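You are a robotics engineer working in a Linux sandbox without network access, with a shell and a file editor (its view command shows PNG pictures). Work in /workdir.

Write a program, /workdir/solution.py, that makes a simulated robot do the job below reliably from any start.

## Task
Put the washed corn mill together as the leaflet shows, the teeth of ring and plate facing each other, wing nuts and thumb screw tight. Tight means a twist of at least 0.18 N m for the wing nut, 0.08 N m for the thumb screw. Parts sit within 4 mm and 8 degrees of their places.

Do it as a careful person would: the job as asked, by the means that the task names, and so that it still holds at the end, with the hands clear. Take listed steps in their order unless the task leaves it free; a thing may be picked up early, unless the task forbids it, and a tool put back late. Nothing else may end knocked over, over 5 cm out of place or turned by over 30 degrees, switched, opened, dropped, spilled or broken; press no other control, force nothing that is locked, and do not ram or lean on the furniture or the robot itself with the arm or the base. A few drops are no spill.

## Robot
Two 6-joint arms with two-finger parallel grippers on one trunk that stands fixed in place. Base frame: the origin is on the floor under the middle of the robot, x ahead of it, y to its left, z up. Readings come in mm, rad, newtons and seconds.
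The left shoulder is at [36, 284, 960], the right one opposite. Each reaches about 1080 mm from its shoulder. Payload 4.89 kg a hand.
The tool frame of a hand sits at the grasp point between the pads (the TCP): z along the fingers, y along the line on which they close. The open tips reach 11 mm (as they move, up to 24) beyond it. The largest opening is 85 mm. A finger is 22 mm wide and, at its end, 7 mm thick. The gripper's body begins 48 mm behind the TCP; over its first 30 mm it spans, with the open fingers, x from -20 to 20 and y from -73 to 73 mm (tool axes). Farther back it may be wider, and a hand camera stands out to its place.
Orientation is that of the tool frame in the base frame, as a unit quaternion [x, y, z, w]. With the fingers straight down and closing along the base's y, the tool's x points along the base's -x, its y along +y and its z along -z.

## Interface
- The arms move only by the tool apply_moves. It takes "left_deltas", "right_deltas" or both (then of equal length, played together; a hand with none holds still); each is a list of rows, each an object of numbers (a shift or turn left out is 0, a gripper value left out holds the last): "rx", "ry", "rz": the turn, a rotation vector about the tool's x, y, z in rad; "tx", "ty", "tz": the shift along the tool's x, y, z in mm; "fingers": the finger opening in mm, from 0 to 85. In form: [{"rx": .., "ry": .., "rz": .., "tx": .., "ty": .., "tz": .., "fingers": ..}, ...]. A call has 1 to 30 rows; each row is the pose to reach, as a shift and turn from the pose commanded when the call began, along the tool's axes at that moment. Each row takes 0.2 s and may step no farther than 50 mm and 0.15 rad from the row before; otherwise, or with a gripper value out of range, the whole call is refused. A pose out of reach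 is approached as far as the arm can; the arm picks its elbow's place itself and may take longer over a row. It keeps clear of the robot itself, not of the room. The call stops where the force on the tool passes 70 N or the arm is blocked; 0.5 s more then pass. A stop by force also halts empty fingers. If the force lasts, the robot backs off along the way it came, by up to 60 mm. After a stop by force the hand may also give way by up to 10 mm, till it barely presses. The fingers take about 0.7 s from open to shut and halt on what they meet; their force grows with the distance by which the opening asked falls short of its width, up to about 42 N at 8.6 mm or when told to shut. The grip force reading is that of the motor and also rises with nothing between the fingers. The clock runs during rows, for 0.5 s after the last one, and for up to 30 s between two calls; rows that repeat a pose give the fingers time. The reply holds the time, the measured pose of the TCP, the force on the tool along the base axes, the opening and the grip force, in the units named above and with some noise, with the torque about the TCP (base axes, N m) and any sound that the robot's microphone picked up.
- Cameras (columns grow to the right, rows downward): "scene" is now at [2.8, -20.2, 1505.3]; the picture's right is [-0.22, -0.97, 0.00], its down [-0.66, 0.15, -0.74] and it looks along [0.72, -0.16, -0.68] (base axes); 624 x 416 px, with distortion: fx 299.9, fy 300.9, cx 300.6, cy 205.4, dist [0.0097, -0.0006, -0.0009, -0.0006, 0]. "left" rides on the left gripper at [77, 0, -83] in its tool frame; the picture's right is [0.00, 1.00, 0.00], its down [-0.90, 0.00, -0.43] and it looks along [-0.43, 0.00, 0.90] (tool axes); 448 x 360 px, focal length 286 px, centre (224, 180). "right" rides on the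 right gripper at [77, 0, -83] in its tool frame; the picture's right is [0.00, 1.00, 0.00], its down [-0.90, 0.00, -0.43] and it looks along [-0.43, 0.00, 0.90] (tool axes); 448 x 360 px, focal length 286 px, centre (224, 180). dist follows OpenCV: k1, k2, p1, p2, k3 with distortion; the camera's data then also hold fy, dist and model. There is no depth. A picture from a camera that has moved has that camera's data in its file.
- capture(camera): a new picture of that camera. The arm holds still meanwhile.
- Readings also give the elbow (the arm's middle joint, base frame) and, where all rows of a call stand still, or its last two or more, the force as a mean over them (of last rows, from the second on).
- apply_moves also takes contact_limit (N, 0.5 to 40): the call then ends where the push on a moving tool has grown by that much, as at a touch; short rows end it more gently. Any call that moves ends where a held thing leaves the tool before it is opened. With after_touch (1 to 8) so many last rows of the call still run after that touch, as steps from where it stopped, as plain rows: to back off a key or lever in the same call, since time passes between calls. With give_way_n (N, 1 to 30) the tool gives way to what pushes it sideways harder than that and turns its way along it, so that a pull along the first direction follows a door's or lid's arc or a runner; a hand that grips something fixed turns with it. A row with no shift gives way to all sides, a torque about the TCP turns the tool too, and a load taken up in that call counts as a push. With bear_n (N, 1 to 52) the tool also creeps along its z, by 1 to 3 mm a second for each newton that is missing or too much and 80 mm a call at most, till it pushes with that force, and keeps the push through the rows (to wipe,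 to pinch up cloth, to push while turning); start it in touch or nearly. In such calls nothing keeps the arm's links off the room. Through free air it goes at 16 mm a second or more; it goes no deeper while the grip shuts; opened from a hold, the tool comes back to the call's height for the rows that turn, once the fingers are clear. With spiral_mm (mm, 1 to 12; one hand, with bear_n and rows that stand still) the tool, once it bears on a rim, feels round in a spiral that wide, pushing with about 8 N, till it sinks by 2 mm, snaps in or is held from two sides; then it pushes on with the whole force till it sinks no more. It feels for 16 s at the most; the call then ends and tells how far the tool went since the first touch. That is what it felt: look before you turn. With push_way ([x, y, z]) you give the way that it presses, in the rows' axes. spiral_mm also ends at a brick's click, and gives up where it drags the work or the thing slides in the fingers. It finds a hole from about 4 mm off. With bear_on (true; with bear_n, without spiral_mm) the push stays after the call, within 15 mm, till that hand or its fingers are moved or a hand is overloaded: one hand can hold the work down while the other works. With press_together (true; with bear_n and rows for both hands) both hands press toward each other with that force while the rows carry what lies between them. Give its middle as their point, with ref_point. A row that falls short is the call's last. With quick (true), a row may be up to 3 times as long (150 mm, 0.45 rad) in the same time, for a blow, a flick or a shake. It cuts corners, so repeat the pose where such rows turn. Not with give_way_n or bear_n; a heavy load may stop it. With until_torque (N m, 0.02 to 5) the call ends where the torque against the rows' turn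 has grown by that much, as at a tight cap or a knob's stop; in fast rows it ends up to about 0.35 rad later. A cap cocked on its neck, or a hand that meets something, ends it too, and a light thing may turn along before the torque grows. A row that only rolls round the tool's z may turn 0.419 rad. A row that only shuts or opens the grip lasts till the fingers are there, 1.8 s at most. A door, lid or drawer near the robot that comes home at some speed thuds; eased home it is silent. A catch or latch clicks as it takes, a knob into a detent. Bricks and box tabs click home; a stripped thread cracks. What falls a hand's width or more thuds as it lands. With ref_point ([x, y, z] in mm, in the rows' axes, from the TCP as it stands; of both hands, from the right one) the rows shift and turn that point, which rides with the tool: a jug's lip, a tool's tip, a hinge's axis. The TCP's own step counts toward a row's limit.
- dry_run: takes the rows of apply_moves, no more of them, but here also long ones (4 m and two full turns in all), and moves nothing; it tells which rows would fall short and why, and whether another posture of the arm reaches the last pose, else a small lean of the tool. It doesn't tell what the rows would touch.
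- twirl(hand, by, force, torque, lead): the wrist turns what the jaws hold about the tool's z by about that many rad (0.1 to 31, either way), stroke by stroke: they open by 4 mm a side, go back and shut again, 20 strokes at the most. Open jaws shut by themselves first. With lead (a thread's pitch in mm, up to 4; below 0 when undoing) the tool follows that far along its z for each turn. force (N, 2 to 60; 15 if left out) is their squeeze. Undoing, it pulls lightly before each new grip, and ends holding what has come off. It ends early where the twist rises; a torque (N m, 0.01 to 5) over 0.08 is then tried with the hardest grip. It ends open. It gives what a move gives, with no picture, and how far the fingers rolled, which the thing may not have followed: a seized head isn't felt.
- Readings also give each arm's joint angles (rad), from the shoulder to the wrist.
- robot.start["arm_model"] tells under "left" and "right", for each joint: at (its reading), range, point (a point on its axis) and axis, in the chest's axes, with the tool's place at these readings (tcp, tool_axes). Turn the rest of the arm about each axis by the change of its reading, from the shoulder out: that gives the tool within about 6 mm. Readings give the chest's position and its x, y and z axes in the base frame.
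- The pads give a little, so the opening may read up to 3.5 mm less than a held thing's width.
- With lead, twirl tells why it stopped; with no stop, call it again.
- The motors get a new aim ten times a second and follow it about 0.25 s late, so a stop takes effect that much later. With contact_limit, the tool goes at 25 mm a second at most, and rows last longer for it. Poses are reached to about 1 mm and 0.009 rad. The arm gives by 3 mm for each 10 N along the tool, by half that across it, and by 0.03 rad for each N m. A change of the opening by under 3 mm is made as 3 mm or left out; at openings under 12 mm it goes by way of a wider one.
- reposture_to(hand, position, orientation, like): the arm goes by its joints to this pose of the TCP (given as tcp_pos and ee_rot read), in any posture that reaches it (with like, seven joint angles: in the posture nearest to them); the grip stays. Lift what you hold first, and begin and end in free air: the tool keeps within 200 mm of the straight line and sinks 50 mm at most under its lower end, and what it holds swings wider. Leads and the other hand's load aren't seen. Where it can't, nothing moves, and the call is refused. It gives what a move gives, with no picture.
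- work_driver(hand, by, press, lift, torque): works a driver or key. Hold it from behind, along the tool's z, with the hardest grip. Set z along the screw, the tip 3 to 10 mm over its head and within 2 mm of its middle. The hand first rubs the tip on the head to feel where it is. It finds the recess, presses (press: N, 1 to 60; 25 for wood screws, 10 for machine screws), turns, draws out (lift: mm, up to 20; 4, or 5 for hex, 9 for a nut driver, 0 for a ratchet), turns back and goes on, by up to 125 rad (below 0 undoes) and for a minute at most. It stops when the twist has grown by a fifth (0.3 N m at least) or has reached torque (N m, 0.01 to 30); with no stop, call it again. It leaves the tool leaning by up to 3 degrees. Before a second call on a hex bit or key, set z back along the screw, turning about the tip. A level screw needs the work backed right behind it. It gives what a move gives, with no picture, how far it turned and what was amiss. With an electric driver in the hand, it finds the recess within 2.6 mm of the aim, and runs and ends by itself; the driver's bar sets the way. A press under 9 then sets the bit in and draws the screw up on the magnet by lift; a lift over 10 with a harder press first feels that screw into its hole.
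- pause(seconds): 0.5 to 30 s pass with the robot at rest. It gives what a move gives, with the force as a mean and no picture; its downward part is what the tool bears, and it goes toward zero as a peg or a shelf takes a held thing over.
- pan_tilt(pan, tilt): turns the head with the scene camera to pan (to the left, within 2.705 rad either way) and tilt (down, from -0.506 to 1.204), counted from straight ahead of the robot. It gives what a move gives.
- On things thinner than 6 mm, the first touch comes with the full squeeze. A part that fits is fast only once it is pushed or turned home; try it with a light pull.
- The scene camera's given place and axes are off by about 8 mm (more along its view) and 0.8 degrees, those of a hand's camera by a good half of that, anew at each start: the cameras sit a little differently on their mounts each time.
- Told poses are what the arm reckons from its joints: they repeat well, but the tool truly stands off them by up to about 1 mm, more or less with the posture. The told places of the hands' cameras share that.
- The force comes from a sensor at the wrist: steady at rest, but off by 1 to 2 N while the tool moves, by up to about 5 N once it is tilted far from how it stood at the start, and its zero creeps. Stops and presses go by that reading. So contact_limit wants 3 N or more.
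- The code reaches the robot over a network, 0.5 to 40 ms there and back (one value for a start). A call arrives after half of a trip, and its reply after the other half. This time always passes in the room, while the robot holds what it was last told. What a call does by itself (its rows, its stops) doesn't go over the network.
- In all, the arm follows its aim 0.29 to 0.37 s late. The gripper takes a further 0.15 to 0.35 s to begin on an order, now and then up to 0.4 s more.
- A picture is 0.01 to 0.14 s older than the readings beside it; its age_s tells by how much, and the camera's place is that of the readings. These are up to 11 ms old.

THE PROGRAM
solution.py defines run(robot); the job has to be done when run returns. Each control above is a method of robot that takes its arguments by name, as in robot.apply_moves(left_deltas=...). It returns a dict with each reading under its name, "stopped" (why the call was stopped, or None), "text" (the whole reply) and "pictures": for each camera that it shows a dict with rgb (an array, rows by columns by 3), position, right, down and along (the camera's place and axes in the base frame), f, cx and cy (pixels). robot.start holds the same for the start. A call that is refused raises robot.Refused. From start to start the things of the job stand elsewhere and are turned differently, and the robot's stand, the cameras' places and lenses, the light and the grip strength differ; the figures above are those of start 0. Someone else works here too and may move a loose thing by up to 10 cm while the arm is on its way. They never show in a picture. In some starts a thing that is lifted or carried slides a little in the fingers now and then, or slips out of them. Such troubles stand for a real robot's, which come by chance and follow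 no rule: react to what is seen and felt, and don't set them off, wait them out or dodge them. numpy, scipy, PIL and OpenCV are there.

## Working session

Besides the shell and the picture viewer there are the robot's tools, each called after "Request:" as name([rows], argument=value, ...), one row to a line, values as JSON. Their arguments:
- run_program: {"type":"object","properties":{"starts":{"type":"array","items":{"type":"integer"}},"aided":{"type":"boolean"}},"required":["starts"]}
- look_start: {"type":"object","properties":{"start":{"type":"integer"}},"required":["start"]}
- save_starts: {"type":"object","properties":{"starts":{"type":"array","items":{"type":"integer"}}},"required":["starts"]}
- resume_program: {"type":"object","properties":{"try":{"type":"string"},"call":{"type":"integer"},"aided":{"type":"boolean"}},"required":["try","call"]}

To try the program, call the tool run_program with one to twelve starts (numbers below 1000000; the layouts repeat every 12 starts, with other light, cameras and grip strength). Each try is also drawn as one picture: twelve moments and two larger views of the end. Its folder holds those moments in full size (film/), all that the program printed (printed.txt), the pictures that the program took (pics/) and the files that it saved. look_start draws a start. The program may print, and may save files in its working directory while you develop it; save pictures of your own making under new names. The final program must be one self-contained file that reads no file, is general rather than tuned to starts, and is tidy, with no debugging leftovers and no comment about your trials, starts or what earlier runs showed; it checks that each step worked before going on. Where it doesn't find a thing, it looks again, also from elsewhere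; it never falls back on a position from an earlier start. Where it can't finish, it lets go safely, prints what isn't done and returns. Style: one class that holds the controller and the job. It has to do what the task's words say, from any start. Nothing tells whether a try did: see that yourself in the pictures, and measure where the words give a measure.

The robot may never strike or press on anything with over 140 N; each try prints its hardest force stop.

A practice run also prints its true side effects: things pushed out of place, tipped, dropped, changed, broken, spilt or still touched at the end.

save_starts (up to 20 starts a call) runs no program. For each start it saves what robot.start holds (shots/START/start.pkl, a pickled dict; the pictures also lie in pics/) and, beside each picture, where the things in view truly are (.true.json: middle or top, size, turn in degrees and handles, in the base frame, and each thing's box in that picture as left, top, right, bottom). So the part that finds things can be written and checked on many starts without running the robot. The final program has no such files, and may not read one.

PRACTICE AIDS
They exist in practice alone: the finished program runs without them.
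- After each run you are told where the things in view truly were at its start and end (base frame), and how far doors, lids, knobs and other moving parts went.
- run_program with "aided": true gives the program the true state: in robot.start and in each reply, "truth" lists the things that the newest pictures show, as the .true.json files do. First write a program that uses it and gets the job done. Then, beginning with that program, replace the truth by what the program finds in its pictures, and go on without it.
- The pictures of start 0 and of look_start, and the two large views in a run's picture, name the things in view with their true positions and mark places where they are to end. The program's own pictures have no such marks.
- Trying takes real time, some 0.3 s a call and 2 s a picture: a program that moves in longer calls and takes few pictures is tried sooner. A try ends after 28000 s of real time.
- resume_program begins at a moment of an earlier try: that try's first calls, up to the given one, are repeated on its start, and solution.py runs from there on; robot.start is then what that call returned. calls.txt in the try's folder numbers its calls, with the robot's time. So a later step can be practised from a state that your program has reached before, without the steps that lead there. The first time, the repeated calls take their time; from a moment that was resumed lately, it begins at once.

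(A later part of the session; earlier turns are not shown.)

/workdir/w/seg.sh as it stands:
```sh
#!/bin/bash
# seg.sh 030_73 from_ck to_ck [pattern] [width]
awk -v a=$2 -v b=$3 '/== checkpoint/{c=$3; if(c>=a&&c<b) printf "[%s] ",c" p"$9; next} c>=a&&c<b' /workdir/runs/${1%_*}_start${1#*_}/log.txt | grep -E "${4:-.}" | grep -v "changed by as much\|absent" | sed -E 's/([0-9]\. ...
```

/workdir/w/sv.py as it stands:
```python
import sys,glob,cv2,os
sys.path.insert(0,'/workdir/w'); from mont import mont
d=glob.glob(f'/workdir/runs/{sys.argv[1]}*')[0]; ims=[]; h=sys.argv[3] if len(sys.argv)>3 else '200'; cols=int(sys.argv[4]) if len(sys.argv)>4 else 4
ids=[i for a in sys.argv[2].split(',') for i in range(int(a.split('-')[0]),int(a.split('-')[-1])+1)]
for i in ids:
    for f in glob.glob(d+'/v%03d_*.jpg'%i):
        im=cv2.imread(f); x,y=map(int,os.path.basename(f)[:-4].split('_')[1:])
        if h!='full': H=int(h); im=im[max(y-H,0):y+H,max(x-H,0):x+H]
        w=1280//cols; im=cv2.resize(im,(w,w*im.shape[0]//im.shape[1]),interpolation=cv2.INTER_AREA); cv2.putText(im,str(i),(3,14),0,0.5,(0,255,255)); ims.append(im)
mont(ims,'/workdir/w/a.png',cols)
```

```bash
cd /workdir && sed -n '/^# ----.*grasp/,$p' src/c_arm.py | head -190; sed -n 1,40p src/c_arm.py
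```

```text
# ---------------------------------------------------------------------------------------- grasps

ROOM_TO_OPEN = 10.0  # the fingers come and go this much wider than the part
LEAST_GAP, AMPLE_GAP = 0.5, 6.0
CARRY_COST = 4.0  # what one more carry costs by itself
PATIENCE = 36  # so many steps are spent on one part at the most
AWKWARD = 8.0  # a carry that costs more is done only where nothing easier is found
OVER_THE_WINGS = 18.0  # the lift that takes the finger tips off a nut or screw
PLAY = 38 * DEG  # how far loose fingers turn before they take the wings along
STROKE = np.pi + PLAY
PECKS = [np.zeros(2)] + sorted(1.2 * np.array(list(itertools.product(range(-4, 5), range(-2, 3)))),
                               key=lambda offset: norm(offset / (1.6, 1)))[:25]
SLIDES = [shift((x, 0, z)) @ turn(tip * Y, 15 * Z) for x, z, tip in
          itertools.product((-6, 0, 6), (-5, 0, 5), (-0.25, 0, 0.25))]


def gap_to(boxes, points):
    """The least distance between the hand's boxes and points in the tool frame."""
    return box_distance(points[:, None], *boxes).min()


def grasps_of(kind):
    """The ways to hold a part: its pose in the tool frame, with what goes with that."""
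    grasps = []
    for place in kind.grips:
        square = frame(np.cross(place.across, Y if abs(place.across[1]) < 0.9 else X),
                       place.across, place.at)
        asides = np.unique(place.play * np.array([-1, -0.6, 0, 0.6, 1] if place.play > 3 else [-1, 0, 1]))
        flips = (0,) if kind.round and not place.at[0] and place.across is X else (0, np.pi)
        for flip, roll in itertools.product(flips, np.arange(0, 360, 10 if place.rough else 5) * DEG):
            turned = square @ turn(roll * Y) @ turn(flip * Z)
            for aside, depth in itertools.product(asides, (2.5, 4.5, 7, 11)):
                tool = turned @ shift((aside, 0, depth - tip_reach(place.width)))
                grasps.append(SimpleNamespace(held=inverse(tool), tool=tool, grip=place, sound=None,
                                              cost=place.cost + (aside / 8) ** 2 + 10 / depth))
    return grasps


def with_grasps(kind, grasps):
    """Notes grasps in a kind, also as arrays."""
    kind.grasps = grasps
    kind.tools = np.float32([grasp.tool for grasp in grasps])
    kind.widths = np.array([grasp.grip.width for grasp in grasps])
    kind.rough = np.array([grasp.grip.rough for grasp in grasps])
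    kind.costs = np.float32([grasp.cost for grasp in grasps])
    return kind


def is_sound(kind, grasp):
    """Whether only the pads touch the part in a grasp."""
    if grasp.sound is None:
        width = grasp.grip.width
        gaps = box_distance(apply(grasp.held, kind.coarse)[:, None],
                            *hand_boxes(width, width + ROOM_TO_OPEN)).min(axis=0)
        grasp.sound = bool(gaps[PADS].min() > -0.7 and np.delete(gaps, PADS).min() > 1.5)
    return grasp.sound


def distrust(kind, failed, by):
    """Makes the grasps dearer that are like one that has failed."""
    kind.costs[(kind.widths == failed.grip.width)
               & (kind.tools[:, :3, 2] @ failed.tool[:3, 2] > np.cos(15 * DEG))] += by


def lies_low(kind, where):
    """Whether a part lies so flat that the finger tips have to go right down to the table."""
    return kind.name in ("wing nut", "thumb screw") and abs(where[2, 1]) > 0.8 and where[2, 3] < TABLE_TOP + 24


def alike(kind, where, any_turn=False):
    """The poses that are as good as a given one."""
    if kind.round and abs(where[2, 2]) < 0.999:
        where = frame(where[:3, 2], Z, where[:3, 3])
    angles = np.arange(24) * 15 * DEG if kind.round or any_turn else [0]
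    twins = kind.twins[:1] if any_turn else kind.twins
    return [where @ twin @ turn(angle * Z) for twin in twins for angle in angles]


def tipping(kind, where, up):
    """The angle by which a part has to be tipped for one of its directions to point up."""
    ups = [twin[:3, :3].T @ where[2, :3] for twin in kind.twins]
    if kind.round:
        return min(abs(angle_between(up, Z) - angle_between(now, Z)) for now in ups)
    return min(angle_between(up, now) for now in ups)


def unfinished(source, up):
    """What it costs to leave a part with a side up from which no way on is known."""
    return 60 + 15 * (tipping(source.kind, source.poses[0], up) < 0.5) + 5 * angle_between(up, source.kind.rests[0])


def nearest_alike(part, goal, where):
    """Of the poses that are as good as the goal, the one that is least turned from a given one."""
    goal = max((goal @ twin for twin in part.kind.twins), key=lambda option: option[:3, 2] @ where[:3, 2])
    if part.kind.round or part.thread:
        return pose((turn(swing(where[:3, 2], goal[:3, 2])) @ where)[:3, :3], goal[:3, 3])
    return goal


def site_for(kind, poses, out, most_lean=100 * DEG, floor=TABLE_TOP):
    """A place where a part is taken or put, in one of several poses, and the shift that frees it.

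    Its entries pair a grasp with a pose. For each hand, entry and wrist side `costs` holds what the
    posture costs, and for each entry `gaps` holds the room that the hand has there at the most.
    """
    if kind.grasps is None:
        with_grasps(kind, grasps_of(kind))
    heights = np.float32(poses)[:, 2] @ kind.tools
    gaps = heights[..., 3] - floor
    for width in np.unique(kind.widths):
        corners = corners_of(*hand_boxes(width, width + ROOM_TO_OPEN))
        corners = np.float32(corners[ConvexHull(corners).vertices])
        gaps[kind.widths == width] += (heights[kind.widths == width, :, :3] @ corners.T).min(axis=2)
    grasp_of, pose_of = np.nonzero((gaps > LEAST_GAP) & (-heights[..., 2] > np.cos(most_lean)))
    tools = np.float32(poses)[pose_of, :3] @ kind.tools[grasp_of]
    leaning = 1.5 * np.arccos(np.clip(-tools[:, 2, 2], -1, 1)) ** 2
    costs = np.full((2, len(tools), 2), np.inf, np.float32)
    for hand, side in itertools.product(range(2), range(2)):
        joints, possible = postures_for(HANDS[hand], tools, SIDES[side])
        costs[hand, possible, side] = leaning[possible] + strain(joints[possible]) + 0.7 * side
    return SimpleNamespace(kind=kind, poses=poses, out=out, grasp_of=grasp_of, pose_of=pose_of, tools=tools,
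                           costs=costs, gaps=gaps[grasp_of, pose_of], measured=set(), visits={},
                           starts=np.searchsorted(grasp_of, np.arange(len(kind.grasps) + 1)))


def crowding(gaps):
    """The cost of having little room round the hand."""
    return np.where(gaps < LEAST_GAP, np.inf, 6 / (np.clip(gaps, 0, AMPLE_GAP) + 1) - 6 / (AMPLE_GAP + 1))


def least_costs(site):
    """For each hand and grasp: what a visit to a site costs at least."""
    costs = np.full((2, len(site.starts) - 1), np.inf, np.float32)
    used = np.diff(site.starts) > 0
    costs[:, used] = np.minimum.reduceat(np.minimum(*site.costs.T).T + crowding(site.gaps),
                                         site.starts[:-1][used], axis=1)
    return costs


def best_entry(site, hand, grasp):
    """The least cost of a visit with a hand and a grasp, and the index (hand, entry, side)."""
    entries = slice(*site.starts[grasp:grasp + 2])
    costs = site.costs[hand, entries] + crowding(site.gaps[entries])[:, None]
    entry, side = divmod(int(costs.argmin()), 2)
    return costs[entry, side], (hand, entries.start + entry, side)


def similar_entries(site, entry, points, within):
    """The entries at which points of the tool frame are near to where they are at a given one."""
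    entries = np.arange(len(site.tools))
    for number, point in enumerate(np.float32([(*point, 1) for point in points])):
        places = (site.tools[entries] if number else site.tools).reshape(-1, 4) @ point
        offsets = places.reshape(-1, 3) - site.tools[entry] @ point
        entries = entries[np.einsum("ij,ij->i", offsets, offsets) < within ** 2]
    return entries


# ------------------------------------------------------------------------------------------ arms
# Joint vectors hold the six joints that move. The left arm is the mirror image of the right one.

ARM_BASE = np.array([60.0, -420.0, 960.0])
UPPER_ARM, FOREARM, SIDE_STEP, WRIST_LINK, HAND_LENGTH = 425.0, 392.0, 134.0, 100.0, 242.0
JOINT_LOW = np.array([-2.0, -1.5, 0.16, -1.05, -2.85, -2.98])
JOINT_HIGH = np.array([2.0, 1.9, 2.7, 4.66, 2.85, 2.98])
JOINT_WEIGHT = np.array([1.5, 1.5, 1.0, 0.6, 0.6, 0.3])
STRAIGHT_WRIST = 0.22  # with the fifth joint nearer to zero, a tool pose leaves the posture open
SIDES = (1, -1)
FINGERS_DOWN = np.diag([-1.0, 1.0, -1.0])
MIRROR = {"right": np.eye(4), "left": np.diag([1.0, -1.0, 1.0, 1.0])}
CAMERA_MOUNT = frame((-0.4305, 0, 0.9026), (-0.9026, 0, -0.4305), (76.5, 0, -84.0))
OPEN = 85.0
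JOINT_LEVER = np.array([700.0, 600.0, 400.0, 280.0, 250.0, 100.0])
FOLDED = np.array([-0.7, -0.5, 2.1, 1.6, 1.57, 0.0])  # out of the head camera's sight
TRUNK = (np.array([(-150, -560, 0), (-150, -90, 0)]), np.array([(190, 560, 830), (90, 90, 1650)]))
TRAVEL_MARGIN = 14.0
TRAVEL_HEIGHT = TABLE_TOP + 90  # above every loose part, wherever it may have been put
CARRY_HEIGHT = TABLE_TOP + 40  # a load is kept low, where a fall does little harm


def arm_chain(hand, joints):
    """The tool's pose, and the points that the arm's links run through."""
    swivel, lift, elbow, pitch, yaw, roll = joints
    at_elbow = UPPER_ARM * np.array([np.sin(lift), 0, np.cos(lift)])
    at_wrist = at_elbow + FOREARM * np.array([np.sin(lift + elbow), 0, np.cos(lift + elbow)])
    wrist = spin(1, lift + elbow - pitch)
    axes = wrist @ spin(0, np.pi / 2 - yaw) @ spin(2, -roll) @ FINGERS_DOWN
    last = at_wrist + SIDE_STEP * Y + WRIST_LINK * wrist[:, 0]
    points = [138 * Y, at_elbow + 138 * Y, at_elbow + 7 * Y, at_wrist + 7 * Y,
              at_wrist + SIDE_STEP * Y, last, last + 110 * axes[:, 2]]
    base = MIRROR[hand] @ pose(spin(2, swivel), ARM_BASE)
    return base @ pose(axes, last + HAND_LENGTH * axes[:, 2]) @ MIRROR[hand], apply(base, points)


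def postures_for(hand, tools, side):
    """The joints for an array of tool poses, with the wrist bent to one side (1 or -1), and
```

```bash
cd /workdir && w/seg.sh 032_99 681 800 "^.?\[?[0-9]* ?p?[0-9]*\]? ?(found|examined|Setback| inspect|DROP|LANDED|SKIP| chain| plan| push|###| no )" 150; echo; w/seg.sh 032_90 913 1100 "found|examined|Setback|inspect|DROP|LANDED|SKIP|chain|plan|push |###| no |pre-grasp" 150
```

```text
[681 p115] LANDED drop681 thumb screw (array([11., -161., 5]), [24.0, 13.0, 29.0], 104) near seat
[688 p115]  inspect 2 0.65 0.65 mill 0.68 [-0.07 -0.84 -0.34] [0.94 1.65 -0.29] at [-1.5 -157.5 104.3] up [-0.03 0.02 1] err [-1.3 -1.5 -0.2]
[693 p117]  inspect 2 0.18 0.18 mill 0.66 [-1.64 0.16 4.13] [2.74 2.37 -0.04] at [-0.7 -128.4 182] up [-0.07 0.07 1] err [-11.5 32.6 176.5]
found lid [0.6] at [-133.7 -114.4 27.2] up [-0.08 0.18 0.98] err [-0.5 -0.4 2.7]
found thumb screw [0.38] at [11.2 -161.9 5.4] up [-0.03 0.89 0.46] err [0.4 -1 0]
examined thumb screw 0 0.0 
found thumb screw [0.4 0.54] at [10.7 -161.3 7.8] up [-0.42 -0.86 -0.3] err [-0.1 -0.3 2.4]
examined thumb screw 1 0.57 at [9 -159.9 -3.1] up [-0.18 0.93 0.31] err [-1.8 1.1 -8.6]
 chain 1 r 4.0 w26 ox-4 d7.0 | lean40 az-88 s1 c4.5 | lean48 az149 s1 c6.0 [0, 4]
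DROP crank from [-51 -221 122]
Setback: the crank slipped out of the fingers.
[721 p121] LANDED drop721 crank (array([-111., -122., 12]), [78.0, 26.0, 137.0], 89) 
examined thumb screw 2 0.55 at [11.4 -161.3 6.5] up [-0.17 0.97 -0.18] err [0.6 -0.3 1]
 chain 1 r 11.8 w31 ox8 d4.5 | lean40 az176 s1 c2.6 | lean40 az149 s1 c2.6 [0, 2]
DROP thumb screw from [-102 200 27]
Setback: the thumb screw slipped out of the fingers.
[748 p124] LANDED drop748 thumb screw (array([-123., 217., 5]), [24.0, 13.0, 29.0], 104) 
[756 p124] found crank [0 0.37] at [-111.5 -122.2 13.4] up [1 -0.08 0] err [-0.3 -0.2 0.9]
found thumb screw [0.28 0.19 0.05 0.03 0 0 0 0] 
examined crank 2 0.33 at [-113.3 -121 16.8] up [1 -0.08 -0.04] err [-2.1 1.1 4.3]
 chain 4 r 15.3 w24 ox0 d2.5 | lean5 az156 s1 c1.8 | lean80 az179 s-1 c4.1 >> r 4.7 w26 ox4 d7.0 | lean23 az-90 s1 c5.2 | lean64 az-90 s1 c4.0 [0, 7, 
Setback: the crank slipped out of the fingers.
[776 p127]  inspect 2 0.24 0.24 mill 0.61 [-0.31 -0.37 0.14] [0.65 0 0.25] at [-0.3 -111.6 149.6] up [0.97 -0.25 0.01] err [-1.1 -1.6 1.2]
[781 p129]  chain 1 r 3.8 w26 ox-4 d11.0 | lean34 az-90 s1 c6.0 | lean53 az149 s1 c4.1 [0, 4]
Setback: the fingers did not close well on the crank.
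[789 p130] SKIP spacer dev limit
[789 p130] SKIP crank dev limit
##### hopper
examined hopper 2 0.7 at [-138.2 -321.1 37.7] up [0 -0.01 1] err [-0.1 -1 0.2]
 plan r 0.9 w4 ox0 d11.0 | lean0 az67 s1 c6.0 | lean0 az138 s1 c6.0
 pushed [0 0] gap -0.6 skew 0.3 [-0.16 0.39 0] [1.2 0.5 0.3]

[913 p151] LANDED drop913 crank (array([-102., 172., 13]), [78.0, 26.0, 137.0], 89) near seat
examined crank 2 0.42 at [-101.5 171.7 12.5] up [-1 -0.03 0.02] err [0.3 -0.1 -0.7]
 chain 4 l 11.1 w24 ox0 d4.5 | lean28 az117 s1 c2.7 | lean60 az-178 s1 c5.5 >> r 3.8 w26 ox4 d7.0 | lean43 az89 s1 c6.0 | lean44 az-90 s1 c5.6 [0, 95,
 pre-grasp 0.46 0.34 [-0.25 0.58 -0.04] [0.14 0.09 0.11] at [-101.8 172.4 13.2] up [-1 -0.03 0.02] err [-0.1 0.6 0]
examined crank 2 0.18 at [-139.9 -154.2 40] up [-0.19 -0.96 0.21] err [14.7 -9.9 -5.1]
 plan r 3.4 w26 ox4 d11.0 | lean43 az83 s1 c6.0 | lean34 az-90 s1 c3.5
 pre-grasp 0.18 0.11 [2.08 -4.04 0.61] [0 -0.06 0.4] at [-137.5 -158.2 40.6] up [-0.19 -0.96 0.21] err [17.1 -13.9 -4.5]
Setback: the crank is no longer where it was.
examined crank 2 0.46 at [-154.7 -144.6 44.6] up [0.21 -0.97 -0.07] err [0 -0.3 -0.4]
 plan r 5.1 w26 ox4 d7.0 | lean40 az100 s1 c2.4 | lean54 az-90 s1 c5.7
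 pre-grasp 0.65 0.36 [-0.09 0.05 0.46] [0.19 -0.05 0.12] at [-154.7 -144.7 45.5] up [0.22 -0.97 -0.07] err [-0.1 -0.4 0.5]
[973 p163]  inspect 2 0.64 0.64 mill 0.69 [-0.11 -0.13 0.01] [1.01 -0.17 0.03] at [0 -156.7 104.6] up [0 0.02 1] err [-0.3 -0.5 -0.5]
##### thumb screw
[978 p165] examined thumb screw 2 0.0 
found lid [0.47] at [-119.7 -223.3 25.9] up [0.21 0.03 0.98] err [-0.1 0 -0.1]
found thumb screw [0.23 0.22 0.19 0.16 0.16 0.16 0.11 0] 
found thumb screw [0.24 0.23 0.23 0.23 0.13 0.12 0.12 0.1 0 0] 
found thumb screw [0.24 0.22 0.18 0.07 0.07 0.06 0.06 0.01 0 0] 
found thumb screw [0.29 0.21 0.21 0.07 0.07 0.06 0.06 0.01 0 0] 
found thumb screw [0.29 0.29 0.21 0.21 0.09 0.07 0.07 0 0 0] 
found thumb screw [0.29 0.29 0.21 0.21 0.09 0.07 0.07 0 0 0] 
found thumb screw [0.11 0.09 0.08 0.08 0.06 0.05 0 0 0 0] 
found thumb screw [0.11 0.09 0.08 0.08 0.06 0.05 0 0 0 0] 
found thumb screw [0.11 0.09 0.08 0.08 0.06 0.05 0 0 0 0] 
found thumb screw [0.11 0.09 0.08 0.08 0.06 0.05 0 0 0 0] 
found thumb screw [0.18 0.12 0.05 0.04 0.04 0.02 0 0 0 0] 
found thumb screw [0.18 0.12 0.05 0.04 0.04 0.02 0 0 0 0] 
found thumb screw [0.18 0.12 0.05 0.04 0.04 0.02 0 0 0 0] 
found thumb screw [0.18] at [-14.9 34.5 4.4] up [0.55 0.65 0.52] err [83.8 253.7 -1.7]
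examined thumb screw 2 0.2 at [-16.9 31 5.4] up [-0.21 -0.68 0.7] err [81.7 250.2 -0.8]
Setback: there is no way to take hold of the thumb screw.
examined thumb screw 2 0.14 at [-13.2 33.9 3] up [-0.23 -0.72 0.65] err [85.4 253.1 -3.1]
found thumb screw [0.14 0.08 0.03 0 0 0 0 0] 
found thumb screw [0.13 0.13 0.06 0.05 0.03 0.02 0.01 0 0 0] 
found thumb screw [0.18 0.17 0.15 0.13 0.11 0.08 0 0 0 0] 
found thumb screw [0.26 0.2 0.2 0.16 0.15 0.09 0.08 0 0 0] 
found thumb screw [0.29 0.21 0.2 0.19 0.15 0.09 0.08 0 0 0] 
found thumb screw [0.3 0.21 0.19 0.15 0.08 0.07 0.06 0 0 0] 
found thumb screw [0.15 0.06 0.06 0.05 0.02 0.02 0 0 0 0] 
found thumb screw [0.15 0.06 0.06 0.05 0.02 0.02 0 0 0 0] 
found thumb screw [0.15 0.06 0.06 0.05 0.02 0.02 0 0 0 0] 
found thumb screw [0.15 0.06 0.06 0.05 0.02 0.02 0 0 0 0] 
found thumb screw [0.16 0.13 0.09 0.08 0.05 0.04 0 0 0 0] 
found thumb screw [0.16 0.13 0.09 0.08 0.05 0.04 0 0 0 0] 
found thumb screw [0.16 0.13 0.09 0.08 0.05 0.04 0 0 0 0] 
found thumb screw [0.16 0.13 0.09 0.08 0.05 0.04 0 0 0 0] 
Setback: the thumb screw is nowhere to be seen.
[1087 p169] SKIP thumb screw dev limit
##### hopper
examined hopper 2 0.66 at [-127.2 -363.9 38.3] up [0 0 1] err [-0.7 -0.7 0.3]
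 plan r 0.9 w4 ox0 d11.0 | lean0 az95 s1 c6.0 | lean0 az48 s1 c6.0
 pre-grasp 0.69 0.61 [-0.29 -0.21 -0.01] [-0.03 0.1 -0.06] at [-127.5 -364.1 37.9] up [0 0 1] err [-0.9 -0.9 -0.1]
DROP hopper from [0 -186 228]
Setback: the hopper slipped out of the fingers.
```

```bash
cd /workdir && grep -B12 -A3 "did not get through" runs/032_start89/log.txt | cut -c1-170; w/seg.sh 032_90 565 581 . 200; grep -B14 "nut has turned" runs/032_start89/log.txt runs/032_start90/log.txt -h | cut -c1-150 | grep -v "tumbled\|checkp"; python w/sv.py 032_start90 101-103 200 3
```

```text
 closed 26 25.6 25.2 [-2.9 -0.6 -0.1]
 lifted 25.6 [-0.1 -1.1 -2.] [0.25 -0.03 0.03]
[813] apply_moves heard: thud
DROP crank from [-87. -178. 146.]
Setback: the crank slipped out of the fingers.
== checkpoint 817 clock 1980.6 cpu 248 pic 132 MB 265
LANDED drop817 crank (array([-98., -38., 22.]), [78.0, 26.0, 137.0], 88) 
== checkpoint 824 clock 1995.4 cpu 248 pic 132 MB 265
 tumbled 0.73 0.73 0
examined spacer 2 0.73 at [102.3 -304.1 13.] up [1. -0. -0.01] err [-0.1 0.3 0.3]
 plan r 6.1 w27 ox8 d4.5 | lean17 az-100 s1 c2.0 | lean9 az89 s1 c2.2
 no route [0.1 0.99 0.93 2.23 1.94 2.65] [-0.15 1.18 0.4 1.59 1.26 -0.52] [np.False_, True]
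Setback: the arm did not get through.
== checkpoint 830 clock 2017.2 cpu 253 pic 134 MB 270
 tumbled 0.74 0.74 0
examined spacer 2 0.74 at [102.3 -304. 12.2] up [1. 0.02 0.02] err [-0.1 0.5 -0.6]
[565 p100] found wing nut [0.51] at [-41.8 260.9 6.8] up [-0.26 0.96 -0.03] err [-0.1 0.1 -0.4]
 tumbled 0.5 0.5 0
examined wing nut 2 0.5 at [-42.2 260.5 7.1] up [-0.36 0.93 0] err [-0.5 -0.3 -0.1]
 chain 25 l 3.3 w34 ox-5 d4.5 | lean4 az-58 s1 c4.0 | lean4 az119 s1 c3.9 >> r 5.2 w34 ox-8 d7.0 | lean65 az-60 s1 c3.3 | lean25 az134 s1 c5.7 [0, 99, 1]
 pre-grasp 0.48 0.4 [0.12 0.67 -0.03] [-0.03 0.01 0.52] at [-42.2 261.1 7.8] up [-0.36 0.93 0] err [-0.5 0.3 0.6]
Setback: the fingers did not get round the wing nut.
[580 p103]  tumbled 0.55 0.55 2
examined wing nut 2 0.55 at [-41.8 260.7 6.7] up [-0.28 0.96 -0.05] err [0 -0.1 -0.5]
 chain 21 l 3.8 w34 ox-5 d4.5 | lean13 az120 s1 c3.1 | lean9 az-150 s1 c3.4 >> l 5.4 w34 ox-8 d7.0 | lean54 az-150 s1 c2.5 | lean34 az179 s1 c5.1 [0, 108, 1]
 pre-grasp 0.61 0.56 [0.31 0.48 -0.11] [0.02 -0.02 0.98] at [-41.6 261.1 7.5] up [-0.28 0.96 -0.05] err [0.2 0.3 0.3]
 touch down 4.4 [0 -0.4 1.2]
 at grasp [-0.71 -0.26 3.7 0 0 0] [0 -0.4 1.2]
 closed 34 33.7 27.6 [0.2 -0.4 1.4]
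 lifted 33.7 [0.1 -0.1 0] [0.01 0 -0.04]
 in hand 0.56 0.56 [0.2 -0.71 0.18] [0.46 -0.03 -0.96] at [-140.5 -140.4 28.9] up [-0.28 0.96 0.01] err [0.1 -0.1 0.8]
 laid [0.58 -0.26 -0.35] [-0.6 0 2.6]
 plan r 5.5 w34 ox-8 d7.0 | lean50 az-95 s1 c2.2 | lean39 az179 s1 c5.9
 pre-grasp 0.64 0.59 [0.28 -0.48 -0.04] [-0. 0. -0.16] at [-176.4 -230. 15.] up [-0.37 0.93 -0.01] err [-0.6 0.2 0.3]
[774] apply_moves stopped in row 9 (right hand): the force on the tool changed by as much as was asked; the commanded pose now lies on the row's line,
 touch down 2.9 [1. 0.3 -0.7]
 at grasp [-1.92 -0.11 0.82 -0. 0. -0.] [1. 0.3 -0.7]
 closed 34 14.8 25.4 [9.3 -0.4 1.5]
Setback: the fingers did not close well on the wing nut.
examined wing nut 2 0.58 at [-173.6 -229.6 14.6] up [0.85 -0.52 -0.] err [-0.8 0.7 -0.1]
 chain 4 r 12.6 w20 ox0 d2.5 | lean38 az-1 s1 c1.2 | lean19 az-150 s1 c2.9 >> l 5.6 w34 ox-8 d4.5 | lean40 az-60 s1 c3.6 | lean49 az179 s1 c5.9 [0, 3,
 pre-grasp 0.68 0.61 [0.25 0.25 0.05] [-0.02 -0.07 0.84] at [-173.2 -229.3 15.5] up [0.85 -0.52 -0.] err [-0.4 0.9 0.8]
 at grasp [-0.34 -0.25 -0.05 0. 0. 0.] [0.2 0.6 -0.1]
 closed 20.6 20.4 24.6 [1.1 1.1 0.4]
Setback: the wing nut has turned in the fingers.
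--
 at grasp [0.19 -0.21 -0.28 0. -0. 0.] [0.1 0.3 -0.7]
 closed 26 24.8 28.5 [0.1 0.4 -0.6]
 lifted 24.8 [-0.1 0.6 -2.8] [-0.07 -0.03 -0.02]
 in hand 0.61 0.61 [0.44 -0.71 0.25] [-0.09 0.33 -0.48] at [-101.5 170.9 88.5] up [-0. 0.02 1.] err [0.2 0.1 -0.7]
 laid [0.6 0.59 -0.91] [-0.6 0.2 1.6]
examined wing nut 2 0.69 at [100.8 -324. 8.6] up [0.01 1. -0.09] err [-0.7 0.1 1.5]
 chain 10 r 10.4 w20 ox6 d4.5 | lean29 az-116 s1 c2.4 | lean30 az-150 s1 c2.4 >> r 6.7 w34 ox-5 d4.5 | lean64 az-60 s1 c1.4 | lean24 az-165 s1 c4.4 [0
 pre-grasp 0.59 0.55 [-0.11 -0.04 -0.08] [-0.07 -0.03 0.15] at [100.7 -324. 7.5] up [0.01 1. -0.09] err [-0.8 0.1 0.4]
[435] apply_moves stopped in row 10 (right hand): the force on the tool changed by as much as was asked; the commanded pose now lies on the row's line
 touch down 2.8 [-1.4 -1.3 2.1]
 at grasp [1.22 -0.35 1.15 -0. 0. -0.] [-1.4 -1.3 2.1]
 closed 20.6 19.2 27.4 [-1.5 -1.5 2.9]
Setback: the wing nut has turned in the fingers.
```

View /workdir/w/a.png

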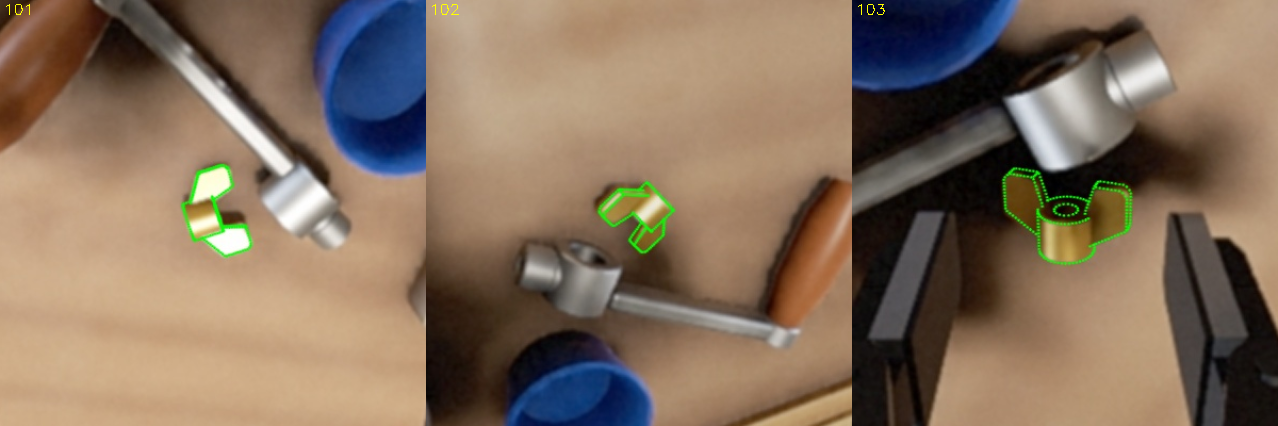

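```bash
cd /workdir && cat w/p1.py | head -30; w/seg.sh 032_90 380 445 "###|chain|plan|exam|laid" 200; grep -h -A1 "examined crank" runs/02[69]*/log.txt runs/031*/log.txt | grep -v "^--" | cut -c1-150 | head -24
```

```text
exec(open('/workdir/w/off.py').read())
class Fake:
    start=pickle.load(open('/workdir/shots/0/start.pkl','rb'))
def world(k):
    d=pickle.load(open(f'/workdir/w/lay{k}.pkl','rb')); m=MillAssembler(Fake); m.bench=d['bench']; m.room=room_boxes(d['leaflet'])
    m.hands=['left'] if k==4 else list(HANDS); F=list(d['found'])
    for p in m.parts:
        i=[n for n,_ in F].index(p.kind.name); W=F.pop(i)[1]
        if k==8 and p.kind.name=='spacer': W=resting(p.kind,X,(-66+180)*DEG,np.array((680.5,-313,750)),m.bench)
        pts=apply(W,p.kind.points); dz=(floor_under(m.bench,pts)-pts[:,2]).max()
        if p.kind.name=='ring': W=m.bench@RING_IN_RACK
        p.pose=shift(dz*Z)@W if dz>-3 else W
    return m
if __name__=='__main__':
  names=sys.argv[2].split(',') if len(sys.argv)>2 else None
  for k in map(int,sys.argv[1].split(',')):
    m=world(k)
    for p in m.parts:
        if names is None or p.kind.name[:4] in names:
            t=time.time(); m.map_obstacles(p)
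            pl=m.plan_carry(m.lying_site(p.kind,p.pose),m.seat_site(p))
            print(k,p.kind.name[:5],tellp(pl),'%.0fs'%(time.time()-t),flush=True)
        p.pose=m.seat_of(p)[0]; p.fitted=True
##### wing nut
examined wing nut 2 0.7 at [101.1 -324 7.1] up [0.04 1 0.01] err [-0.4 0.2 0]
examined crank 2 0.23 at [44.9 -328.8 89.4] up [0 0.02 1] err [-0.6 -0.6 -0.7]
 chain 14 r 1.0 w26 ox0 d11.0 | lean9 az89 s1 c5.9 | lean9 az149 s1 c6.0 [0, 27]
 laid [0.6 0.59 -0.91] [-0.6 0.2 1.6]
examined wing nut 2 0.69 at [100.8 -324 8.6] up [0.01 1 -0.09] err [-0.7 0.1 1.5]
 chain 10 r 10.4 w20 ox6 d4.5 | lean29 az-116 s1 c2.4 | lean30 az-150 s1 c2.4 >> r 6.7 w34 ox-5 d4.5 | lean64 az-60 s1 c1.4 | lean24 az-165 s1 c4.4 [0, 99, 1]
examined crank 2 0.45 at [46.2 -328.4 89.4] up [0.01 0.02 1.] err [0.3 0. 0.4]
 plan 1.3 r 1.9 w26 ox-4 d11.0 | lean14 az91 s1 c4.8 | lean15 az89 s1 c5.7
examined crank 2 0.43 at [45.2 -328.7 88.8] up [0. 0.01 1.] err [-0.3 -0.7 -0.8]
 plan 1.6 NONE
examined crank 2 0.45 at [45.1 -328.6 89.4] up [0. 0.02 1.] err [-0.4 -0.6 -0.2]
 plan 1.1 r 3.0 w26 ox4 d11.0 | lean11 az-175 s1 c5.7 | lean10 az179 s1 c2.1
examined crank 2 0.3 at [45.6 -328.9 89.4] up [0. 0.02 1.] err [-0. -0.3 -0.6]
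 plan 1.1 NONE
examined crank 2 0.32 at [45.5 -328.7 89.6] up [0. 0.02 1.] err [-0.1 -0.1 -0.4]
 plan 1.2 NONE
examined crank 2 0.35 at [46.3 -328.5 89.9] up [0. 0.02 1.] err [0.2 -0. 0.]
 plan 1.6 r 2.3 w26 ox4 d11.0 | lean19 az89 s1 c4.3 | lean19 az89 s1 c4.7
examined crank 2 0.41 at [46.5 -328.5 89.3] up [0. 0.02 1.] err [0.8 1.2 0.2]
 plan 1.4 r 1.8 w26 ox2 d11.0 | lean8 az91 s1 c4.4 | lean9 az89 s1 c5.1
examined crank 2 0.42 at [45.1 -328.4 88.6] up [-0. 0.01 1.]
 plan 1.1 r 1.4 w26 ox-2 d11.0 | lean0 az-69 s1 c5.3 | lean0 az-170 s1 c5.8
examined crank 2 0.35 at [44.7 -328.5 89.2] up [-0. 0.01 1.]
 plan 0.9 l 1.3 w26 ox2 d11.0 | lean4 az134 s1 c6.0 | lean5 az134 s1 c6.0
examined crank 2 0.35 at [44.9 -329. 88.9] up [0. 0.01 1.]
 plan 1.0 r 1.7 w26 ox4 d11.0 | lean14 az89 s1 c5.8 | lean15 az89 s1 c6.0
examined crank 2 0.47 at [69.5 -145.1 18.3] up [-0.99 -0.02 0.15]
 plan 11.6 NONE
examined crank 2 0.43 at [69.1 -144.9 18.5] up [-0.99 -0.02 0.15]
 plan 11.5 NONE
```

```bash
cd /workdir; ls; wc -l src/*.py
```

```text
pics
runs
shots
solution.py
src
start0
w
   261 src/a_geometry.py
   225 src/b_models.py
   333 src/c_arm.py
   508 src/d_vision.py
   240 src/e_motion.py
   318 src/f_looking.py
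   359 src/g_planning.py
   267 src/h_handling.py
    87 src/i_threads.py
   114 src/j_job.py
  2712 total
```

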